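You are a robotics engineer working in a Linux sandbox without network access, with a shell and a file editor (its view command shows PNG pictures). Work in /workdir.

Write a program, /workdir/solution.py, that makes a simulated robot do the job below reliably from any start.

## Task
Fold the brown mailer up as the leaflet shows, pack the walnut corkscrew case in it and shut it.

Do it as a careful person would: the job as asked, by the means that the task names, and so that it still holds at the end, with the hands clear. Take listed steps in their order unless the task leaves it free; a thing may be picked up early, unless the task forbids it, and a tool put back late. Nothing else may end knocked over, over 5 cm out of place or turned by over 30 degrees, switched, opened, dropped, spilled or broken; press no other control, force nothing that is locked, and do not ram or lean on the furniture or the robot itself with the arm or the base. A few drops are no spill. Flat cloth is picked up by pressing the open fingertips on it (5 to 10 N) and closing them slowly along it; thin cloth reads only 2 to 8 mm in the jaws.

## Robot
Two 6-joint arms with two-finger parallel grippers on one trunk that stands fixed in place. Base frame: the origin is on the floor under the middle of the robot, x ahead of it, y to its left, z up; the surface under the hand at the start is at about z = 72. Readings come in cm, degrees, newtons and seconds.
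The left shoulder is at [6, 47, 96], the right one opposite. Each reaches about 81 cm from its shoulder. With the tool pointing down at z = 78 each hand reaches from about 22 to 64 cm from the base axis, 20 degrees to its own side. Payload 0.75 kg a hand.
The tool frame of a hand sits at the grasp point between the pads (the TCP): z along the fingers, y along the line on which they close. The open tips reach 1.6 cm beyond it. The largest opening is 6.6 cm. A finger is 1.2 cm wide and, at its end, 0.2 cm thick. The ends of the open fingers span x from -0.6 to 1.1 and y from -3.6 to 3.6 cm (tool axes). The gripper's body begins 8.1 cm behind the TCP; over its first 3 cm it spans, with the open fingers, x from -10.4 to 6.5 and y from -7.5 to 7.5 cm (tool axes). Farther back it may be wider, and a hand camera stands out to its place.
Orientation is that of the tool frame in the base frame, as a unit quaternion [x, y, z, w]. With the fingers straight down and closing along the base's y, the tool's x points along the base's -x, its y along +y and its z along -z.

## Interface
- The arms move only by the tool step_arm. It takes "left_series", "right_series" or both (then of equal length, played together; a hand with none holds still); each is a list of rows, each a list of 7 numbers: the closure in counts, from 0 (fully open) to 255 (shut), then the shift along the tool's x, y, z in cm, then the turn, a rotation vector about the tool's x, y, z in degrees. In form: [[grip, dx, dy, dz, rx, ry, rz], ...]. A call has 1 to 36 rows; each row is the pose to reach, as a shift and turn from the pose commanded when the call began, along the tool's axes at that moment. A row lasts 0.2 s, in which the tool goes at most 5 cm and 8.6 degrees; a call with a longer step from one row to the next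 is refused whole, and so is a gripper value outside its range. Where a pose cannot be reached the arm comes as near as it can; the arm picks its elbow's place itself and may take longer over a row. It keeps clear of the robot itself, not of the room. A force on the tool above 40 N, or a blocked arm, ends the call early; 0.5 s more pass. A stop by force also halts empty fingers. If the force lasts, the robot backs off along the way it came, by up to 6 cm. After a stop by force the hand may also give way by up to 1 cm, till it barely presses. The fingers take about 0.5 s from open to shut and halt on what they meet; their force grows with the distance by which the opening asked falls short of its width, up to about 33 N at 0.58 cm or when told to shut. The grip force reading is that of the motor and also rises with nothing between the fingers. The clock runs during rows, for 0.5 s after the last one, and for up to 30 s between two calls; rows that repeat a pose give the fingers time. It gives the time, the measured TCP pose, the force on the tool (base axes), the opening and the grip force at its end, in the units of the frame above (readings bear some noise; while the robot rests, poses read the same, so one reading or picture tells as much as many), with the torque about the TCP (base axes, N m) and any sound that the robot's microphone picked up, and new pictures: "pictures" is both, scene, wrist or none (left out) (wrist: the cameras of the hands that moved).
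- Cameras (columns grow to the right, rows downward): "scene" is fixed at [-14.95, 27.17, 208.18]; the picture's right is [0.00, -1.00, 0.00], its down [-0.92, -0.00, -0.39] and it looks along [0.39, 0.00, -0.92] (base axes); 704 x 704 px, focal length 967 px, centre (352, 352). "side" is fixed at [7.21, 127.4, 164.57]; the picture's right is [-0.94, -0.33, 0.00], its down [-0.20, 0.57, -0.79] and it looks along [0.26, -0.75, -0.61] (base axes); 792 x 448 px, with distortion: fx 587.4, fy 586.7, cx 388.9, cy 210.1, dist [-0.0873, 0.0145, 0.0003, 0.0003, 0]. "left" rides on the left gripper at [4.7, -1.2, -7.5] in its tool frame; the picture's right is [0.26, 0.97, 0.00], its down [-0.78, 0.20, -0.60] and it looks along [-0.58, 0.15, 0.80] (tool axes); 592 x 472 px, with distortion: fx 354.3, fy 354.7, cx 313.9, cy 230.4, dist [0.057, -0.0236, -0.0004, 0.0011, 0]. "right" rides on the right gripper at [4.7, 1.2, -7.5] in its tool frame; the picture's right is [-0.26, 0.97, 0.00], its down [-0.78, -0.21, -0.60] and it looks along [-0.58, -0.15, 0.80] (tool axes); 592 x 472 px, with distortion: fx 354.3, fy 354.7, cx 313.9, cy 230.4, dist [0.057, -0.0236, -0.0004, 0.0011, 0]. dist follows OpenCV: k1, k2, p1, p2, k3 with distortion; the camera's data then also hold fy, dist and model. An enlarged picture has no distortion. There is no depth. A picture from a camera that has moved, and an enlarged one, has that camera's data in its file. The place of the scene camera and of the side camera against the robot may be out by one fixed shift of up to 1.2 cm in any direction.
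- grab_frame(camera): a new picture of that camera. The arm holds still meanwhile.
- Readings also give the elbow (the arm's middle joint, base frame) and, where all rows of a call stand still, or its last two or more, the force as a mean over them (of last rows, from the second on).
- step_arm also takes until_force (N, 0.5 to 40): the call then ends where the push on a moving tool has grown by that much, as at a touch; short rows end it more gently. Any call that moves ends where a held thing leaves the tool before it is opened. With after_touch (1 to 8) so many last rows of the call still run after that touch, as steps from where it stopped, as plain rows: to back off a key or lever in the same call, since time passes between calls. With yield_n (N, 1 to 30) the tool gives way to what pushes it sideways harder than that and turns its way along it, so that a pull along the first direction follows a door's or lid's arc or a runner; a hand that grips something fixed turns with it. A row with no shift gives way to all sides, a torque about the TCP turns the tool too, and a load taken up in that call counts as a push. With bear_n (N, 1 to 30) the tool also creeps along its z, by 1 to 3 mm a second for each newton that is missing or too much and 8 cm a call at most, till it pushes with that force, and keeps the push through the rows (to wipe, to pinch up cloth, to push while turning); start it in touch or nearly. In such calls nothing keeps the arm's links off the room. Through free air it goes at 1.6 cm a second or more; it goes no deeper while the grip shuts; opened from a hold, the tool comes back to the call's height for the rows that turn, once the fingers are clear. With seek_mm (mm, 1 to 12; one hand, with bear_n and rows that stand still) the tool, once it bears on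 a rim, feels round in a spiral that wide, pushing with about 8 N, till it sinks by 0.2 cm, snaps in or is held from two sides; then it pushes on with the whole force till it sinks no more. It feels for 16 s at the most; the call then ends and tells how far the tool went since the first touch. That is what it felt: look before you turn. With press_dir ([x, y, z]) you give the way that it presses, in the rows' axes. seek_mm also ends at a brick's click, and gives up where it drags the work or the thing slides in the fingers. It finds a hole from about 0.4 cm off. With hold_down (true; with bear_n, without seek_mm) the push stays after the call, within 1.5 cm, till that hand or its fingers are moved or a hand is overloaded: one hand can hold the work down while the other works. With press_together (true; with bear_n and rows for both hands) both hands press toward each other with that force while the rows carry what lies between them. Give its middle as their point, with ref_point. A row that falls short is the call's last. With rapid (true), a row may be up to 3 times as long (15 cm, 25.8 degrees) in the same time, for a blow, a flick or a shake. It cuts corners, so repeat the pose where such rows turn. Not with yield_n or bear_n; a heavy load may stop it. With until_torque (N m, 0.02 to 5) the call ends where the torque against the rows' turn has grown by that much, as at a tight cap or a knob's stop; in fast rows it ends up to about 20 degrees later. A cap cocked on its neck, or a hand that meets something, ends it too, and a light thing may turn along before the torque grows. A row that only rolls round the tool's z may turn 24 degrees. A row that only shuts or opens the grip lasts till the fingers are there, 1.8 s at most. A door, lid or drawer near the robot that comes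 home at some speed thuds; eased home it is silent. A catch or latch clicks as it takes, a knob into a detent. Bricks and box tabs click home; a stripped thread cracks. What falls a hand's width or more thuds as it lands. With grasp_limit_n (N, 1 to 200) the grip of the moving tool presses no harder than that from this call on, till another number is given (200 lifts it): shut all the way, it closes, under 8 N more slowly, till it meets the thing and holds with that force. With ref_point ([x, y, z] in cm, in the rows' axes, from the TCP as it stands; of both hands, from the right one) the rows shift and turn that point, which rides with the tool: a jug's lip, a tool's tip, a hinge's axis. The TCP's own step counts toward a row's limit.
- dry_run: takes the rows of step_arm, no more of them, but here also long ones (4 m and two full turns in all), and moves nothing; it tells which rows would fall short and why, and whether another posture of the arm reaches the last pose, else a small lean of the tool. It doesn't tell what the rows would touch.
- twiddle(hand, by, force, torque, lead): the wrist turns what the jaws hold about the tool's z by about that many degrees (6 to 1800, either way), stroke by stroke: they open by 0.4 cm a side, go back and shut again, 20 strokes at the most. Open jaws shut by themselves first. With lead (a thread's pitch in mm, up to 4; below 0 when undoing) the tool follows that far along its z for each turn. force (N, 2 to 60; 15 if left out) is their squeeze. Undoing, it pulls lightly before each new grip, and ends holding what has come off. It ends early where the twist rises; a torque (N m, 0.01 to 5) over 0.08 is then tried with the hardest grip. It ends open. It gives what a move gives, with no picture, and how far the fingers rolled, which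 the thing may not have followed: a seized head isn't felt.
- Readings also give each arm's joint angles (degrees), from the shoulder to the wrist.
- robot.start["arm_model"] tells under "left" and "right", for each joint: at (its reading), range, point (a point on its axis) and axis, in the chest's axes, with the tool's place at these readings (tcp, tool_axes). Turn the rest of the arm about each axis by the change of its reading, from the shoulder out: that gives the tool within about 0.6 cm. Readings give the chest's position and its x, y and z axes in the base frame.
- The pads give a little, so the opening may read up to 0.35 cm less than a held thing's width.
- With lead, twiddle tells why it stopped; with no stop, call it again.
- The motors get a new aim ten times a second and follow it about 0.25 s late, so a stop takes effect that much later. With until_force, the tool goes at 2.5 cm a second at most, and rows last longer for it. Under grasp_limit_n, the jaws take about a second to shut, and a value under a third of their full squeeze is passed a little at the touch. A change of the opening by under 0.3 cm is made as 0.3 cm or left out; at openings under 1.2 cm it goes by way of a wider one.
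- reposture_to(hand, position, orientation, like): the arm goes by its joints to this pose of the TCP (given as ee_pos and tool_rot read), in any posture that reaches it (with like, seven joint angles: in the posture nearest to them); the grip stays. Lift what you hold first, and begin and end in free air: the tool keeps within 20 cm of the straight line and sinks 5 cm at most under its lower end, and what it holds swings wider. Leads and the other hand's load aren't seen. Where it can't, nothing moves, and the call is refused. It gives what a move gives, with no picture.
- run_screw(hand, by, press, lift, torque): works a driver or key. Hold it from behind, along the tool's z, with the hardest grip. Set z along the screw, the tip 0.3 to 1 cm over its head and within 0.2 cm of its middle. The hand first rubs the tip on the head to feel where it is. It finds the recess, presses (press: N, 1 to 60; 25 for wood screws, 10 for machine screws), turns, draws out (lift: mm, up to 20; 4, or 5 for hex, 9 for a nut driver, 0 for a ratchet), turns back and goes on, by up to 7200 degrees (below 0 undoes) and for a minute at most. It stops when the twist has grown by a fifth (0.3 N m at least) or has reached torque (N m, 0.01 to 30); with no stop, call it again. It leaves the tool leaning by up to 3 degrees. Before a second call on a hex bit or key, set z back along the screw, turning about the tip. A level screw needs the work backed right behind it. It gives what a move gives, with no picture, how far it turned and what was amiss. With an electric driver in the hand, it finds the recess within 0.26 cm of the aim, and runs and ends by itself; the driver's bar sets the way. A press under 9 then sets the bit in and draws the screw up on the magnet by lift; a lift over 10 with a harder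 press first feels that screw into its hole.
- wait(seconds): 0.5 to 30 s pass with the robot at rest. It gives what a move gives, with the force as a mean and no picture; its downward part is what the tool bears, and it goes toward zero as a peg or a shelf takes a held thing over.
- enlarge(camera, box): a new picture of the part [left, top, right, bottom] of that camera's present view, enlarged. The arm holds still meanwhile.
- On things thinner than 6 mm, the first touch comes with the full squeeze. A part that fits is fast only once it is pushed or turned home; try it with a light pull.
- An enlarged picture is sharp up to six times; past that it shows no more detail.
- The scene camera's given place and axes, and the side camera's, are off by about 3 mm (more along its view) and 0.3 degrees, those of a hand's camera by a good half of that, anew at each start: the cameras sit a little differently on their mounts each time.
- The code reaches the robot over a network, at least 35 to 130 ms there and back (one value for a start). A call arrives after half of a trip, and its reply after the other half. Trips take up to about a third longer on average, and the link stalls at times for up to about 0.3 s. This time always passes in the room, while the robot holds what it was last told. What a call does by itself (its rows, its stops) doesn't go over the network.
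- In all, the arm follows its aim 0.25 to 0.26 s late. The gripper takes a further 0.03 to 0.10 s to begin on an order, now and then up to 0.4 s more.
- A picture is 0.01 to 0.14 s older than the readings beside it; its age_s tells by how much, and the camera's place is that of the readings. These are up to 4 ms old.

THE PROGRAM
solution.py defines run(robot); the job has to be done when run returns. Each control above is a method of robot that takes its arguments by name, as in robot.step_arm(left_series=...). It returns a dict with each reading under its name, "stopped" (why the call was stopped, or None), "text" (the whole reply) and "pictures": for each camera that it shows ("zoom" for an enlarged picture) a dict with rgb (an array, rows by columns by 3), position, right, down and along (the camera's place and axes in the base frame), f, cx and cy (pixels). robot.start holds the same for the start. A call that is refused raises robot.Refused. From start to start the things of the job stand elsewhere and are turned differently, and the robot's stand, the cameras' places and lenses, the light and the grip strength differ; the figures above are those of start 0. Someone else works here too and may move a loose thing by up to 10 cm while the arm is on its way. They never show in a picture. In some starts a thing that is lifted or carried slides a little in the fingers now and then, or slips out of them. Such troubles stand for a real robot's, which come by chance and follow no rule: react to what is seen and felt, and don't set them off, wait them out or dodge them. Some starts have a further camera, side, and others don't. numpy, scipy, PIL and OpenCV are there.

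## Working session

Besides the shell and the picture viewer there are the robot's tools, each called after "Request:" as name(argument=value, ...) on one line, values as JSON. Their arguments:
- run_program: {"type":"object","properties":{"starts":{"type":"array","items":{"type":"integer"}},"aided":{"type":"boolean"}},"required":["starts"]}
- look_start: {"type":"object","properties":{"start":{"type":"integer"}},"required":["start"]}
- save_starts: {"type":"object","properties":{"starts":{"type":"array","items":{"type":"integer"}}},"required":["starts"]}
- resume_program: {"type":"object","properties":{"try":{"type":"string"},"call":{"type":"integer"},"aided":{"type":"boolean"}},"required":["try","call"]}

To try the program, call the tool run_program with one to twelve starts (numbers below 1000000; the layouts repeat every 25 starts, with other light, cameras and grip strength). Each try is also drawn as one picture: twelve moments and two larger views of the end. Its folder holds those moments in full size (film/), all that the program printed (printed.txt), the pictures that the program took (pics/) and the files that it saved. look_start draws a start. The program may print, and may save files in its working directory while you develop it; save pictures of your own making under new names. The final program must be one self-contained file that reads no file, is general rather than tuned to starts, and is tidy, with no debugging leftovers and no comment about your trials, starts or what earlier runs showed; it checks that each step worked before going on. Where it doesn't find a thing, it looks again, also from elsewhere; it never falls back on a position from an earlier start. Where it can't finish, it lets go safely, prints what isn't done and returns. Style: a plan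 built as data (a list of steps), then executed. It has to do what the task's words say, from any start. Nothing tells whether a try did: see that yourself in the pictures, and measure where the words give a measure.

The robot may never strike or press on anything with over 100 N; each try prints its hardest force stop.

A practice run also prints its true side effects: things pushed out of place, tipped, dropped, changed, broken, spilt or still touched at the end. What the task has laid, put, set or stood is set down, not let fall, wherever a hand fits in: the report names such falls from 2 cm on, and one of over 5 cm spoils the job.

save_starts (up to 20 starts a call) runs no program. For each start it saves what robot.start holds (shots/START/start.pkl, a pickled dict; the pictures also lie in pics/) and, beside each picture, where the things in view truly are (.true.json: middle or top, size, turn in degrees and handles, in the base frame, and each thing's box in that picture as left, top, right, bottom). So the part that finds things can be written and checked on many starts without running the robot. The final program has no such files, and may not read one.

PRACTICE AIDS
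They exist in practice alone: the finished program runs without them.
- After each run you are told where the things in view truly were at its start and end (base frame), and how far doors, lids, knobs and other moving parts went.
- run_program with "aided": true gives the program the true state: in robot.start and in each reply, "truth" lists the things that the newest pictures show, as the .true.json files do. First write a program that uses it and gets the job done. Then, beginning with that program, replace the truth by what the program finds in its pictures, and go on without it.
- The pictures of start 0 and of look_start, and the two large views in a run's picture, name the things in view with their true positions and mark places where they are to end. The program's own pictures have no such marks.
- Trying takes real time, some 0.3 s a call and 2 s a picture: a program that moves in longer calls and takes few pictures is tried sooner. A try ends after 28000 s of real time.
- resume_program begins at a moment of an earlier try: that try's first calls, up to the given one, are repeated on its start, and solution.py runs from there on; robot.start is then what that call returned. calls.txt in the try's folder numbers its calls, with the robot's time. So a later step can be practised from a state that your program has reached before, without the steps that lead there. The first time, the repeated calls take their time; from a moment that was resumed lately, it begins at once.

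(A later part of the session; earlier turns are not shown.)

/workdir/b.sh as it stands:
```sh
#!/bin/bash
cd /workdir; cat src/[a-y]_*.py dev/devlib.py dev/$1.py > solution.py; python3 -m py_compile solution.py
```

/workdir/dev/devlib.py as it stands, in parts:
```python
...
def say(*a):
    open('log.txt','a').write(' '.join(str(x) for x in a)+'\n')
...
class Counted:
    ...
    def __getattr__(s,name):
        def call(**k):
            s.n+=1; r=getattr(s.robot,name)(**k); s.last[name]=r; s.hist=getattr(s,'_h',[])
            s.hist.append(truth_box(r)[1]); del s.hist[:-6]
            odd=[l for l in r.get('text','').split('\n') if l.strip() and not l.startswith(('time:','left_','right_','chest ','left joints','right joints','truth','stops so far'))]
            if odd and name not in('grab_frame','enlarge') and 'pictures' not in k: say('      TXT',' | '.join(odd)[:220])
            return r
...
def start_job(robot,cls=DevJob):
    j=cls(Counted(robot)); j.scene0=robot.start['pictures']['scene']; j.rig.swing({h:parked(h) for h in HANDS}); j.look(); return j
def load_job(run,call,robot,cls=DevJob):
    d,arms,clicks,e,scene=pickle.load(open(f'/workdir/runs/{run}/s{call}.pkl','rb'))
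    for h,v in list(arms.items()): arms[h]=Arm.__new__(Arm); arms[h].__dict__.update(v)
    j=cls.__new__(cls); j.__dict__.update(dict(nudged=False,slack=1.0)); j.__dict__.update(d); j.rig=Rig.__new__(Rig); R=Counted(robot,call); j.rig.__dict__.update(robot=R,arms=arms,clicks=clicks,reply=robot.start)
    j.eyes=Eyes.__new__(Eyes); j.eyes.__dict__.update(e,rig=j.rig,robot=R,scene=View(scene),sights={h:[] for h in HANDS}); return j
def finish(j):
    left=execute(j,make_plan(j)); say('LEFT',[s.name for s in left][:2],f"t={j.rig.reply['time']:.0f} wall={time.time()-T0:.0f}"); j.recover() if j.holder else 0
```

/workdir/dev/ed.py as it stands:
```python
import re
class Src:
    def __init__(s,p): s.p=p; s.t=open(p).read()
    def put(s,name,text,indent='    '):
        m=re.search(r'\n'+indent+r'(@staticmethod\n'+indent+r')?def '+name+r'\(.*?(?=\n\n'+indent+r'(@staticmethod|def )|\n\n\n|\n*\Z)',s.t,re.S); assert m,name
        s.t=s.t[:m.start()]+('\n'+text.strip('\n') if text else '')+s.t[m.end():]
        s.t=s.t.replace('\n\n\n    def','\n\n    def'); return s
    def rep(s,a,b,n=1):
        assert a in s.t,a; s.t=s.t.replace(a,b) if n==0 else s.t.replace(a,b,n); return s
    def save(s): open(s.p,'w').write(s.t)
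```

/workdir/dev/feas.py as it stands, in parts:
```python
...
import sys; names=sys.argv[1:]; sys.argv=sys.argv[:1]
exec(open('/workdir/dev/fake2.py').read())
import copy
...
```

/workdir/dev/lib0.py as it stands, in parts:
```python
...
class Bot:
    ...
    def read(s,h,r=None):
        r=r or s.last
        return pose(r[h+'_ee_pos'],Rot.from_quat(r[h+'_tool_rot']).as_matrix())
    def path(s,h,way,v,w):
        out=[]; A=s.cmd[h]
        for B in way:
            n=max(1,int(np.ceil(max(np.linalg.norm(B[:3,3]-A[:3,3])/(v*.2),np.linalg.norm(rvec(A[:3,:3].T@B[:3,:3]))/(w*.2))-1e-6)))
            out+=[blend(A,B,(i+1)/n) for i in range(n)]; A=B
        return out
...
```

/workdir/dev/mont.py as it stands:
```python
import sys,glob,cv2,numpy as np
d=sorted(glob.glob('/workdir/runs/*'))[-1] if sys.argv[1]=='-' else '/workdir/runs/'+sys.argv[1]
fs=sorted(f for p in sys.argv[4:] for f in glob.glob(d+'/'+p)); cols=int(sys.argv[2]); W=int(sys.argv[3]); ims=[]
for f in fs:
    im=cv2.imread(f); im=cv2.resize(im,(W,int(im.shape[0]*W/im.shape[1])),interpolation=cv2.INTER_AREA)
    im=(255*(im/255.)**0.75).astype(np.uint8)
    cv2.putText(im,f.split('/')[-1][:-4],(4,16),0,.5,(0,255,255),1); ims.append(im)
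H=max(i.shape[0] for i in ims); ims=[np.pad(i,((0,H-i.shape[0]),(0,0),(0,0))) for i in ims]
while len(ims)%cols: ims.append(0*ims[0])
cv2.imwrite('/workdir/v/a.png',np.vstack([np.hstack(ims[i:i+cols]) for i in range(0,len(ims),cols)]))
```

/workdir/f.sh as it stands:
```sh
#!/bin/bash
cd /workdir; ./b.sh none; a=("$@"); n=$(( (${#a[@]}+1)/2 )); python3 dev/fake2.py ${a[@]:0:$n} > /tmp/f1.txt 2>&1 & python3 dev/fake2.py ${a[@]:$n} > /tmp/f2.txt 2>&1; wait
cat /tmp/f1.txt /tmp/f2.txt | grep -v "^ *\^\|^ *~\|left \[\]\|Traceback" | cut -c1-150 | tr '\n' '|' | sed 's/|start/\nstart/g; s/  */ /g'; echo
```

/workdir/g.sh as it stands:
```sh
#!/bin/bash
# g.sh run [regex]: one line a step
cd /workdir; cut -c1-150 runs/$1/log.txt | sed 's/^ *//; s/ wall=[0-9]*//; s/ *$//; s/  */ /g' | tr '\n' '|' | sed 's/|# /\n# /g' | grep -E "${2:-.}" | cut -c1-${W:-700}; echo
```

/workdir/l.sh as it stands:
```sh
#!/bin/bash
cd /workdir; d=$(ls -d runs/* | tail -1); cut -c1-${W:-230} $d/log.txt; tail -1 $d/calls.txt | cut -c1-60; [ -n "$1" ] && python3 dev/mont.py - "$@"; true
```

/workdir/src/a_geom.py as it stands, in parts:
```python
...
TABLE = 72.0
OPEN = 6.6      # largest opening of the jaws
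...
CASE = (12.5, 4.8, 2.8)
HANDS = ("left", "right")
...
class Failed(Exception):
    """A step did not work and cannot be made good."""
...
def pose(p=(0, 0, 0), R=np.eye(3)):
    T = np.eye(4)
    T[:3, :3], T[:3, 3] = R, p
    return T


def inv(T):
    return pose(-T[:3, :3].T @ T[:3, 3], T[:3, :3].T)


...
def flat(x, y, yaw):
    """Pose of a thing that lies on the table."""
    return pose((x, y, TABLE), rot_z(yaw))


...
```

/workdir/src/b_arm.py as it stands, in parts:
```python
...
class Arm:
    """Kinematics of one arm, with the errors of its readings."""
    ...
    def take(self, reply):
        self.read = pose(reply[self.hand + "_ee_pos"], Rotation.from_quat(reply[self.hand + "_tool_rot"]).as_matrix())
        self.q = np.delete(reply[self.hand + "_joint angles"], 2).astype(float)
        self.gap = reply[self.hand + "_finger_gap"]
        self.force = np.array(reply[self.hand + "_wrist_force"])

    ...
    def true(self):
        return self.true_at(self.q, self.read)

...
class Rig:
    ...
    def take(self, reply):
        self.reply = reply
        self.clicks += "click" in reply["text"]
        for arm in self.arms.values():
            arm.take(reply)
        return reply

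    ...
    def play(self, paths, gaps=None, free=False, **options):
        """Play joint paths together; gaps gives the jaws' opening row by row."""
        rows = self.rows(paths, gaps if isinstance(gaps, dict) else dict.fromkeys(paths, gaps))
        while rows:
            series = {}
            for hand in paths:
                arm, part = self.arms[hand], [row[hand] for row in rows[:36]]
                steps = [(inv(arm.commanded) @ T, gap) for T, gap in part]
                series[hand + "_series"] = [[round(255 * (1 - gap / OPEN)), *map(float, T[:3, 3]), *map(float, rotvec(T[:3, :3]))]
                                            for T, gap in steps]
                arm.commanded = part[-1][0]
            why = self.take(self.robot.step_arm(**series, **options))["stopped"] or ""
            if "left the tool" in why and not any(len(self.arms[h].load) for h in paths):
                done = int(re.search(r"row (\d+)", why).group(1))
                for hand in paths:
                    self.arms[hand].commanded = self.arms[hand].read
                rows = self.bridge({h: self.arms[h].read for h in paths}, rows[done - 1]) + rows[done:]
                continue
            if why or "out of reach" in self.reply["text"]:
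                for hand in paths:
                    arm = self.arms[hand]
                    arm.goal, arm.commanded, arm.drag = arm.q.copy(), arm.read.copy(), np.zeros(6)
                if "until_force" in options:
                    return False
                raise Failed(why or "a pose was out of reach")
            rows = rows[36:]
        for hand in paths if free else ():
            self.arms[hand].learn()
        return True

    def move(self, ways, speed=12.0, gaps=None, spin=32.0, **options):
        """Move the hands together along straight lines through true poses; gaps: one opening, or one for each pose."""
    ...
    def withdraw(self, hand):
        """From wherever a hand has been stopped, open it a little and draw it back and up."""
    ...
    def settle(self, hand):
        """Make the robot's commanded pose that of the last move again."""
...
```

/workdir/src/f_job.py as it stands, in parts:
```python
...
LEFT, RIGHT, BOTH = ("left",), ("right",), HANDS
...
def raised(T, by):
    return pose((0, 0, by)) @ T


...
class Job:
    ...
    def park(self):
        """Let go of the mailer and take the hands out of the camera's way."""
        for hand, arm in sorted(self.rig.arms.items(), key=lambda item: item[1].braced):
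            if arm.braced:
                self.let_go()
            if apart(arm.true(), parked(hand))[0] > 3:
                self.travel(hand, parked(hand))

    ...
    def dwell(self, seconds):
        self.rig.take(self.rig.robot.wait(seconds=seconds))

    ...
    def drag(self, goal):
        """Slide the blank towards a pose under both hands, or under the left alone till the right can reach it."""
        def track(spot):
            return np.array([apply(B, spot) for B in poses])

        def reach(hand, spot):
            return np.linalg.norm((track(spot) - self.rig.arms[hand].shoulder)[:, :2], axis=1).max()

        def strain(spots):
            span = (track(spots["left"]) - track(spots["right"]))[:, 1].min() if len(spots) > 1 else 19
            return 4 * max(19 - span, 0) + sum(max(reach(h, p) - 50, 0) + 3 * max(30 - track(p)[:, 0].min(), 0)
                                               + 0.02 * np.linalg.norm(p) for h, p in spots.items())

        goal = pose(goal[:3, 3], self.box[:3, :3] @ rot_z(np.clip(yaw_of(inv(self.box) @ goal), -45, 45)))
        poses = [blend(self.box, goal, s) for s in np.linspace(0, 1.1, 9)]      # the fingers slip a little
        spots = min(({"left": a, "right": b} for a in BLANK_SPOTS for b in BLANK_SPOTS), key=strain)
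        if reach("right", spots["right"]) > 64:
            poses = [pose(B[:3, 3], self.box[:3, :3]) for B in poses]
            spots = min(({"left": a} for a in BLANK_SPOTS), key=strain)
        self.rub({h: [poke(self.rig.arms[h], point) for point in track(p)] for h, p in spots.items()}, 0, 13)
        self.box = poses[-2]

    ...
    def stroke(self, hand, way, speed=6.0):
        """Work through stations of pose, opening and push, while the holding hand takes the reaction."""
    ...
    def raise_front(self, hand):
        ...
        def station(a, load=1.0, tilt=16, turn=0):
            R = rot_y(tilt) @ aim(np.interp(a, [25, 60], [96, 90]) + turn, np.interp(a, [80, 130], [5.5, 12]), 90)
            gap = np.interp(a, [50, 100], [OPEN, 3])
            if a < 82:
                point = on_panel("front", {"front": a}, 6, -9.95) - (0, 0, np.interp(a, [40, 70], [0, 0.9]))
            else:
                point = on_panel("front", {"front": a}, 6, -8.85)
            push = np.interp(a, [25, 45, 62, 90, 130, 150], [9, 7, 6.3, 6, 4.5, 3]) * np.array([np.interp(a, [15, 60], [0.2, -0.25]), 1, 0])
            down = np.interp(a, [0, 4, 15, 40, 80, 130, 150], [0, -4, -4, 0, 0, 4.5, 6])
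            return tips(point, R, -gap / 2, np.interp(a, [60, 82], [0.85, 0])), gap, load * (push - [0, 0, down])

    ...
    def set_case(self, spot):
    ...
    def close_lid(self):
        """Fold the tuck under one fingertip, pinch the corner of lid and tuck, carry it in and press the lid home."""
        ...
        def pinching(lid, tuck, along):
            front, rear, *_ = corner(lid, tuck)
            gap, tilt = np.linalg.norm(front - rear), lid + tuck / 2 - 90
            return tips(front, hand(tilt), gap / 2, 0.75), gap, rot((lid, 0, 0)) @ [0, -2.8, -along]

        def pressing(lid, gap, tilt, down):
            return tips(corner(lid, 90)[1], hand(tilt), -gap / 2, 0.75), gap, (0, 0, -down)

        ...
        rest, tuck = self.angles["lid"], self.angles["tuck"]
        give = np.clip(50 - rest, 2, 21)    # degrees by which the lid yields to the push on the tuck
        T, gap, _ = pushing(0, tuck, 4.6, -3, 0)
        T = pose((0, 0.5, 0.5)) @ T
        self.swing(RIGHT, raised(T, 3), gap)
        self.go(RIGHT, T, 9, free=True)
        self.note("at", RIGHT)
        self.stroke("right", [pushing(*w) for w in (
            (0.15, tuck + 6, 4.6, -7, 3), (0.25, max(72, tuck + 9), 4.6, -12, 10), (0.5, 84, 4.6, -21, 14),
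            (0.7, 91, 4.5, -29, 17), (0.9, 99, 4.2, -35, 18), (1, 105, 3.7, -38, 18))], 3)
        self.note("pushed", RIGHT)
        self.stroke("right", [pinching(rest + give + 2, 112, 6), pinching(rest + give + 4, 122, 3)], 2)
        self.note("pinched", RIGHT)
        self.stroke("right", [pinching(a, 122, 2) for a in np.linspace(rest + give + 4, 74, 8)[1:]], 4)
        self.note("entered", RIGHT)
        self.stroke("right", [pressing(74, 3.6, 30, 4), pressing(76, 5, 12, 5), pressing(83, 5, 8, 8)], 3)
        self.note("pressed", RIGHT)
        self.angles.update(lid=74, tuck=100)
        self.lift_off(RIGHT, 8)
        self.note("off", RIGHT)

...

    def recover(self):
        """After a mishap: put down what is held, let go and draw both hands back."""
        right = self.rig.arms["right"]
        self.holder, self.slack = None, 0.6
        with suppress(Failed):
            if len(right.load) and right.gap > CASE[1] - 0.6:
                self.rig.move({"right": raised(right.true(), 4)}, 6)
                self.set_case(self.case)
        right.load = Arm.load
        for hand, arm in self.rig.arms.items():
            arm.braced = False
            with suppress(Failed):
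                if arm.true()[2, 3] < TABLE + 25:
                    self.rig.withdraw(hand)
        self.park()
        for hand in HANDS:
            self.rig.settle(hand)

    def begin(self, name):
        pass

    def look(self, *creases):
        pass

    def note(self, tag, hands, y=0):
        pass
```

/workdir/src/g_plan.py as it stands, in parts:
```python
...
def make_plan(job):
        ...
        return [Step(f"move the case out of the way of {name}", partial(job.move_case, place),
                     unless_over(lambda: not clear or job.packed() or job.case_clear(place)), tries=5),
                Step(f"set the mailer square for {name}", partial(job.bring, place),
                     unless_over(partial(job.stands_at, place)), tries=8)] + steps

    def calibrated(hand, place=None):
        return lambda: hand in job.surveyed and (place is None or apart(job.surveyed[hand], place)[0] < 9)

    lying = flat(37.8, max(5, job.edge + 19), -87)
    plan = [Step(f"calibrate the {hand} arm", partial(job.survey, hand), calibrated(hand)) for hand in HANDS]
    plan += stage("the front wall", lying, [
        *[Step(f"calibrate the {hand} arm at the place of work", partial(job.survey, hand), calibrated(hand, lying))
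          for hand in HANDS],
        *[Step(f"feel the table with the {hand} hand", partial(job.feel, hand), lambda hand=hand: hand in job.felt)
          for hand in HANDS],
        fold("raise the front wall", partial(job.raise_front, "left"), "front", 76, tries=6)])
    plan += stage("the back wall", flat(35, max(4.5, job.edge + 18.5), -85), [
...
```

```bash
cd /workdir && python3 - <<'EOF'
import sys; sys.path.insert(0,'/workdir/dev')
from ed import Src
s=Src('/workdir/src/f_job.py')
s.rep("np.interp(a, [25, 60], [96, 90]) + turn","np.interp(a, [25, 60], [97, 90]) + turn").rep(", -18)",", -16)",0)
s.rep('''(0.5, 84, 4.6, -21, 14),
            (0.7, 91, 4.5, -29, 17), (0.9, 99, 4.2, -35, 18), (1, 105, 3.7, -38, 18))], 3)''','''(0.5, 84, 4.6, -21, 13),
            (0.7, 91, 4.5, -29, 15), (0.9, 98, 4.2, -35, 15), (1, 103, 3.8, -38, 15))], 3)''')
s.rep("[pinching(rest + give + 2, 112, 6), pinching(rest + give + 4, 122, 3)]","[pinching(rest + give + 2, 108, 5), pinching(rest + give + 4, 114, 3)]")
s.rep("[pinching(a, 122, 2) for a in np.linspace(rest + give + 4, 74, 8)[1:]]","[pinching(a, 114, 2.5) for a in np.linspace(rest + give + 4, 80, 9)[1:]]")
s.rep('''[pressing(74, 3.6, 30, 4), pressing(76, 5, 12, 5), pressing(83, 5, 8, 8)], 3)
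        self.note("pressed", RIGHT)
        self.angles.update(lid=74, tuck=100)
''','''[pressing(79, 3.6, 30, 4), pressing(81, 5, 12, 5), pressing(86, 5, 8, 8), pressing(91, 5, 8, 12)], 3)
        self.note("pressed", RIGHT)
        self.dwell(10)
        self.stroke("right", [pressing(91, 5, 8, 3), pressing(88, 5, 8, 0), pressing(82, 5, 8, 0)], 1.5)
        self.angles.update(lid=90, tuck=90)
''')
s.save()
EOF
cat > dev/e38.py <<'EOF'
def run(robot):
    st=os.getcwd().split('start')[-1]; call={'7':483,'19':476,'10':465}[st]
    j=load_job('068_start'+st,call,robot); j.marks=False; j.forces=True
    try:
        j.close_lid(); j.park(); j.look('lid','tuck')
    except Failed as e: say('FAIL',e); j.note('stop',('right',))
EOF
./b.sh e38
```

```text
(no output)
```

Request:
resume_program(try="068_start7", call=483, aided=true)

```text
start 7: the program ran to its end; ended at 960 s after 22 calls; force stops 2, the hardest at 40 N; side effects: none; picture: runs/073_start7/film.png
truly, at the start (base frame, cm): brown mailer middle [32.7, 9.1, 72.1], turned -78.0 degrees; walnut corkscrew case middle [43.7, -10.1, 73.4], turned -134.0 degrees; brown mailer inside top [33.1, 9.1, 72.3], turned -78.0 degrees; brown mailer left back ear middle [37.8, 21.0, 72.1], turned to 0.0 degrees (shut 90.0, open 0.0); brown mailer left outer wall middle [30.4, 20.1, 72.1], turned to -0.0 degrees (shut 90.0, open 0.0); brown mailer left wall top middle [29.9, 22.8, 72.1], turned to -0.0 degrees (shut 90.0, open 0.0); brown mailer left inner wall middle [29.4, 25.4, 72.1], turned to 0.0 degrees (shut 90.0, open 0.0); brown mailer left lid wing middle [45.6, 21.3, 72.1], turned to 0.0 degrees (shut 90.0, open 0.0); brown mailer back wall middle [40.1, 10.6, 72.1], turned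 to -0.0 degrees (shut 90.0, open 0.0); brown mailer right inner wall middle [36.1, -7.2, 72.1], turned to 0.0 degrees (shut 90.0, open 0.0); brown mailer left front ear middle [23.3, 18.0, 72.1], turned to -0.0 degrees (shut 90.0, open 0.0); brown mailer right wall top middle [35.5, -4.6, 72.1], turned to 0.0 degrees (shut 90.0, open 0.0); brown mailer lid middle [47.4, 12.1, 72.1], turned to -0.0 degrees (shut 90.0, open 0.0); brown mailer right outer wall middle [35.0, -2.0, 72.1], turned to -0.0 degrees (shut 90.0, open 0.0); brown mailer right front ear middle [27.6, -2.9, 72.1], turned to -0.0 degrees (shut 90.0, open 0.0); brown mailer front wall middle [25.3, 7.5, 72.1], turned to 0.0 degrees (shut 90.0, open 0.0)
truly, at the end (base frame, cm): brown mailer middle [40.2, 1.3, 72.1], turned -93.0 degrees; walnut corkscrew case middle [40.8, 1.0, 73.7], turned -96.0 degrees; brown mailer inside top [40.6, 1.3, 72.3], turned -93.0 degrees; brown mailer left wall top middle [40.7, 9.8, 77.0], turned to 80.6 degrees (shut 90.0, open 0.0); brown mailer left front ear middle [37.7, 10.0, 74.4], turned to 89.4 degrees (shut 90.0, open 0.0); brown mailer left outer wall middle [40.7, 10.2, 74.6], turned to 89.5 degrees (shut 90.0, open 0.0); brown mailer right wall top middle [39.8, -7.2, 77.0], turned to 82.0 degrees (shut 90.0, open 0.0); brown mailer left inner wall middle [40.7, 9.5, 74.7], turned to 98.4 degrees (shut 90.0, open 0.0); brown mailer left lid wing middle [40.6, 8.8, 75.0], turned to 97.9 degrees (shut 90.0, open 0.0); brown mailer right front ear middle [36.8, -7.0, 74.4], turned to 89.4 degrees (shut 90.0, open 0.0); brown mailer left back ear middle [43.6, 9.7, 74.4], turned to 89.4 degrees (shut 90.0, open 0.0); brown mailer right outer wall middle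 [39.8, -7.5, 74.6], turned to 89.5 degrees (shut 90.0, open 0.0); brown mailer right inner wall middle [39.8, -6.8, 74.7], turned to 97.1 degrees (shut 90.0, open 0.0); brown mailer right lid wing middle [39.9, -6.1, 75.0], turned to 97.6 degrees (shut 90.0, open 0.0); brown mailer right back ear middle [42.7, -7.3, 74.4], turned to 89.4 degrees (shut 90.0, open 0.0); grooved oak batten middle [48.0, 64.0, 81.1], turned -90.0 degrees
truly, parts that move: brown mailer left back ear turns from 90 (shut) to 0 (open) degrees: 0 at the start, -31.9 to 157.6 on the way, 89.4 at the end; brown mailer left outer wall turns from 90 (shut) to 0 (open) degrees: -0 at the start, -0 to 90.8 on the way, 89.5 at the end; brown mailer left wall top turns from 90 (shut) to 0 (open) degrees: -0 at the start, -0 to 98.9 on the way, 80.6 at the end; brown mailer left inner wall turns from 90 (shut) to 0 (open) degrees: 0 at the start, -0.1 to 111.4 on the way, 98.4 at the end; brown mailer left lid wing turns from 90 (shut) to 0 (open) degrees: 0 at the start, -0.4 to 172 on the way, 97.9 at the end; brown mailer back wall turns from 90 (shut) to 0 (open) degrees: -0 at the start, -0.2 to 149.4 on the way, 91.3 at the end; brown mailer right inner wall turns from 90 (shut) to 0 (open) degrees: 0 at the start, 0 to 109.7 on the way, 97.1 at the end; brown mailer left front ear turns from 90 (shut) to 0 (open) degrees: -0 at the start, -44.1 to 164.9 on the way, 89.4 at the end
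```

```bash
cd /workdir && W=200 ./l.sh
```

```text
    held L(-0.4 0.1 -0.3) g6.6 [ 0  2 17]  @40.7,1.5 -91 
    at R(-0.0 -0.1 -0.2) g4.6 [ 1 -2  4] H(-0.4 0.1 -0.3)[-1 -1 18]  @40.7,1.5 -91 
    pushed R(0.5 0.4 -0.5) g3.9 [-3  0  8] H(-0.4 0.1 -0.3)[ 2  9 16] lid=20 tuck=118 @40.7,1.5 -91 
      TXT stopped in row 7 (right hand): the held thing left the tool; the commanded pose is now the measured one
    pinched R(0.8 0.7 0.3) g3.0 [-12  14  -7] H(-0.4 0.1 -0.3)[-2 -3 11] lid=17 tuck=127 @40.2,1.3 -94 t1
    entered R(0.0 0.5 0.8) g3.0 [ 1 -2  6] H(-0.6 -0.0 -0.5)[ 0  2 11] lid=73 tuck=130 @40.2,1.3 -93 
    pressed R(0.5 0.0 -0.1) g5.0 [-5  3  8] H(-0.6 -0.0 -0.5)[0 0 9] lid=91 tuck=88 @40.3,1.3 -93 
    off H(-0.6 -0.0 -0.5)[-1  0 10] lid=91 tuck=88 @40.2,1.3 -93 
    =>  @40.2,1.3 -93  ([40.8, 1.0, 73.7], -96.0, 0)
505 960.3 s enlarge
```

```bash
cd /workdir && tail -12 runs/068_start23/log.txt | cut -c1-250; tail -12 runs/068_start23/calls.txt; tail -5 runs/068_start23/printed.txt | cut -c1-250; W=700 ./g.sh 068_start13 'raise the front' | head -2
```

```text
    =>  @35.3,4.4 -85  
# loosen the front wall  t=92 call=74 wall=136
    pinched L(-0.2 -0.0 -0.1) g4.5 F18  @35.2,4.4 -85 
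    tilted L(0.7 -0.4 1.6) g4.3 F29 F=51 @35.2,4.4 -85 
    off F=23 @35.1,4.4 -85 
    =>  @35.1,4.4 -85  
# raise the front wall  t=123 call=91 wall=186
    held R(0.4 0.3 -0.0) g6.6 F16 F=23 @35.1,4.4 -85 
      TXT left hand out of reach, approached as far as the arm can: row 4 (row 4: the arm would meet the robot's body; short by 1.4 cm and 0.0 degrees)
   FAIL <run_path>.Failed: a pose was out of reach
      TXT left hand out of reach, approached as far as the arm can: row 4 (row 4: the arm would meet the robot's body; short by 0.5 cm and 0.0 degrees)
      TXT stopped in row 3 (left hand): the force on the tool passed its limit at 48 N (the readings are from after the stop); the commanded pose is now the measured one
88 121.4 s enlarge
89 121.5 s enlarge
90 121.6 s enlarge
91 122.7 s wait
92 127.1 s step_arm
93 128.7 s step_arm
94 130.5 s step_arm
95 134.7 s step_arm
96 136.1 s step_arm
97 137.5 s step_arm
98 139.9 s step_arm
99 141.2 s step_arm
    return self.rig.play({hand: self.rig.swing_path(hand, corners)}, gap, free=True)
           ~~~~~~~~~~~~~^^^^^^^^^^^^^^^^^^^^^^^^^^^^^^^^^^^^^^^^^^^^^^^^^^^^^^^^^^^^
  File "solution.py", line 292, in play
    raise Failed(why or "a pose was out of reach")
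<run_path>.Failed: stopped in row 3 (left hand): the force on the tool passed its limit at 48 N (the readings are from after the stop); the commanded pose is now the measured one
# raise the front wall t=151 call=113|held R(0.3 0.2 -0.1) g6.6 F19 F=6 @36.5,5.5 -87|over L(-0.3 0.5 -0.2) g3.0 F10 H(0.4 -0.1 -0.1) F=6 @36.2,5.3 -86|dwelt L(-0.2 0.7 -0.3) g3.0 F6 H(0.4 -0.1 -0.1) F=6 @36.2,5.3 -86|off H(0.4 -0.1 -0.1) F=6 @36.2,5.3 -86|=> @36.2,5.2 -86
# raise the front wall t=361 call=215|held R(0.6 0.3 -0.1) g6.6 F16 lbe=-0 lid=55 rbe=0 @32.0,9.9 -90 t70|TXT stopped in row 16 (left hand): the force on the tool passed its limit at 44 N (the readings are from after the stop); the commanded pose is|FAIL <run_path>.Failed: stopped in row 16 (left hand): the force on the tool passed its limit at 44 N (the readings are from after the stop); the c|=> B=48 F=33 lid=25 @29.7,8.9 -91
```

```bash
cd /workdir && python3 - <<'EOF'
import sys; sys.path.insert(0,'/workdir/dev')
from ed import Src
s=Src('/workdir/src/b_arm.py')
s.put('withdraw','''    def withdraw(self, hand, back):
        """From wherever a hand has been stopped, open it a little and draw it up, and back by a share of that."""
        arm = self.arms[hand]
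        grip, up = round(255 * (1 - min(arm.gap + 1.5, OPEN) / OPEN)), arm.commanded[2, :3]
        relief = inv(arm.commanded) @ arm.read
        rows = [[grip, *map(float, relief[:3, 3] + s * (up - [0, 0, back])), 0, 0, 0] for s in (0, 0, 0, 0.3, 0.7, 1.5, 2.5, 3.5, 4.5)]
        self.take(self.robot.step_arm(**{hand + "_series": rows}, grasp_limit_n=200))
        arm.commanded = arm.read.copy() if self.cut_short() else arm.commanded @ pose(rows[-1][1:4])
        arm.goal, arm.drag, arm.opening = arm.q.copy(), np.zeros(6), OPEN * (1 - grip / 255)
        return not self.cut_short()

    def cut_short(self):
        return self.reply["stopped"] or ("a pose was out of reach" if "out of reach" in self.reply["text"] else "")
''')
s.rep('''            why = self.take(self.robot.step_arm(**series, **options))["stopped"] or ""
''','''            self.take(self.robot.step_arm(**series, **options))
            why = self.cut_short()
''').rep('''            if why or "out of reach" in self.reply["text"]:''','''            if why:''').rep('''                if "until_force" in options:
                    return False
                raise Failed(why or "a pose was out of reach")''','''                raise Failed(why)''')
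s.save()
s=Src('/workdir/src/f_job.py')
s.put('recover','''    def recover(self):
        """After a mishap: put down what is held, let go and draw both hands back."""
        right = self.rig.arms["right"]
        self.holder, self.slack = None, 0.6
        with suppress(Failed, self.rig.robot.Refused):
            if len(right.load) and right.gap > CASE[1] - 0.6:
                self.rig.move({"right": raised(right.true(), 4)}, 6)
                self.set_case(self.case)
        right.load = Arm.load
        for _ in range(3):
            with suppress(Failed, self.rig.robot.Refused):
                for hand, arm in sorted(self.rig.arms.items(), key=lambda item: item[1].braced):
                    arm.braced = False
                    if arm.true()[2, 3] < TABLE + 25 and not self.rig.withdraw(hand, 1):
                        self.rig.withdraw(hand, 0)
                self.park()
                for hand in HANDS:
                    self.rig.settle(hand)
                return
''')
s.rep("for h, p in spots.items()}, 0, 13)","for h, p in spots.items()}, 0, 11)")
s.save()
s=Src('/workdir/src/g_plan.py')
s.rep("flat(37.8, max(5, job.edge + 19), -87)","flat(37.8, max(4.5, job.edge + 19), -90)")
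s.save()
s=Src('/workdir/dev/devlib.py')
s.rep("del s.hist[:-6]","del s.hist[:-30]")
s.save()
EOF
cat > dev/all.py <<'EOF'
def run(robot):
    j=start_job(robot); j.rig.settle('left'); finish(j)
EOF
./f.sh 5 8 11 12 15 21 2>&1 | cut -c1-400; ./b.sh all
```

```text
start 5 [ 43. -11.] 38 -23.0| 66s set the mailer square for the front wall plat=3.0| 175s raise the front wall free=0.7
start 8 [ 40. -18.] -24 -29.0| 146s raise the front wall free=0.7
start 11 [56. -8.] -121 -19.0| 176s raise the front wall free=0.7
start 12 [ 44. -10.] 173 -28.0| 177s raise the front wall free=0.7
start 15 [53. 1.] -71 -12.25| pull| 187s raise the front wall free=0.5
start 21 [ 46. -10.] -119 -22.5| 66s set the mailer square for the front wall plat=3.1| 147s raise the front wall free=0.7|
```

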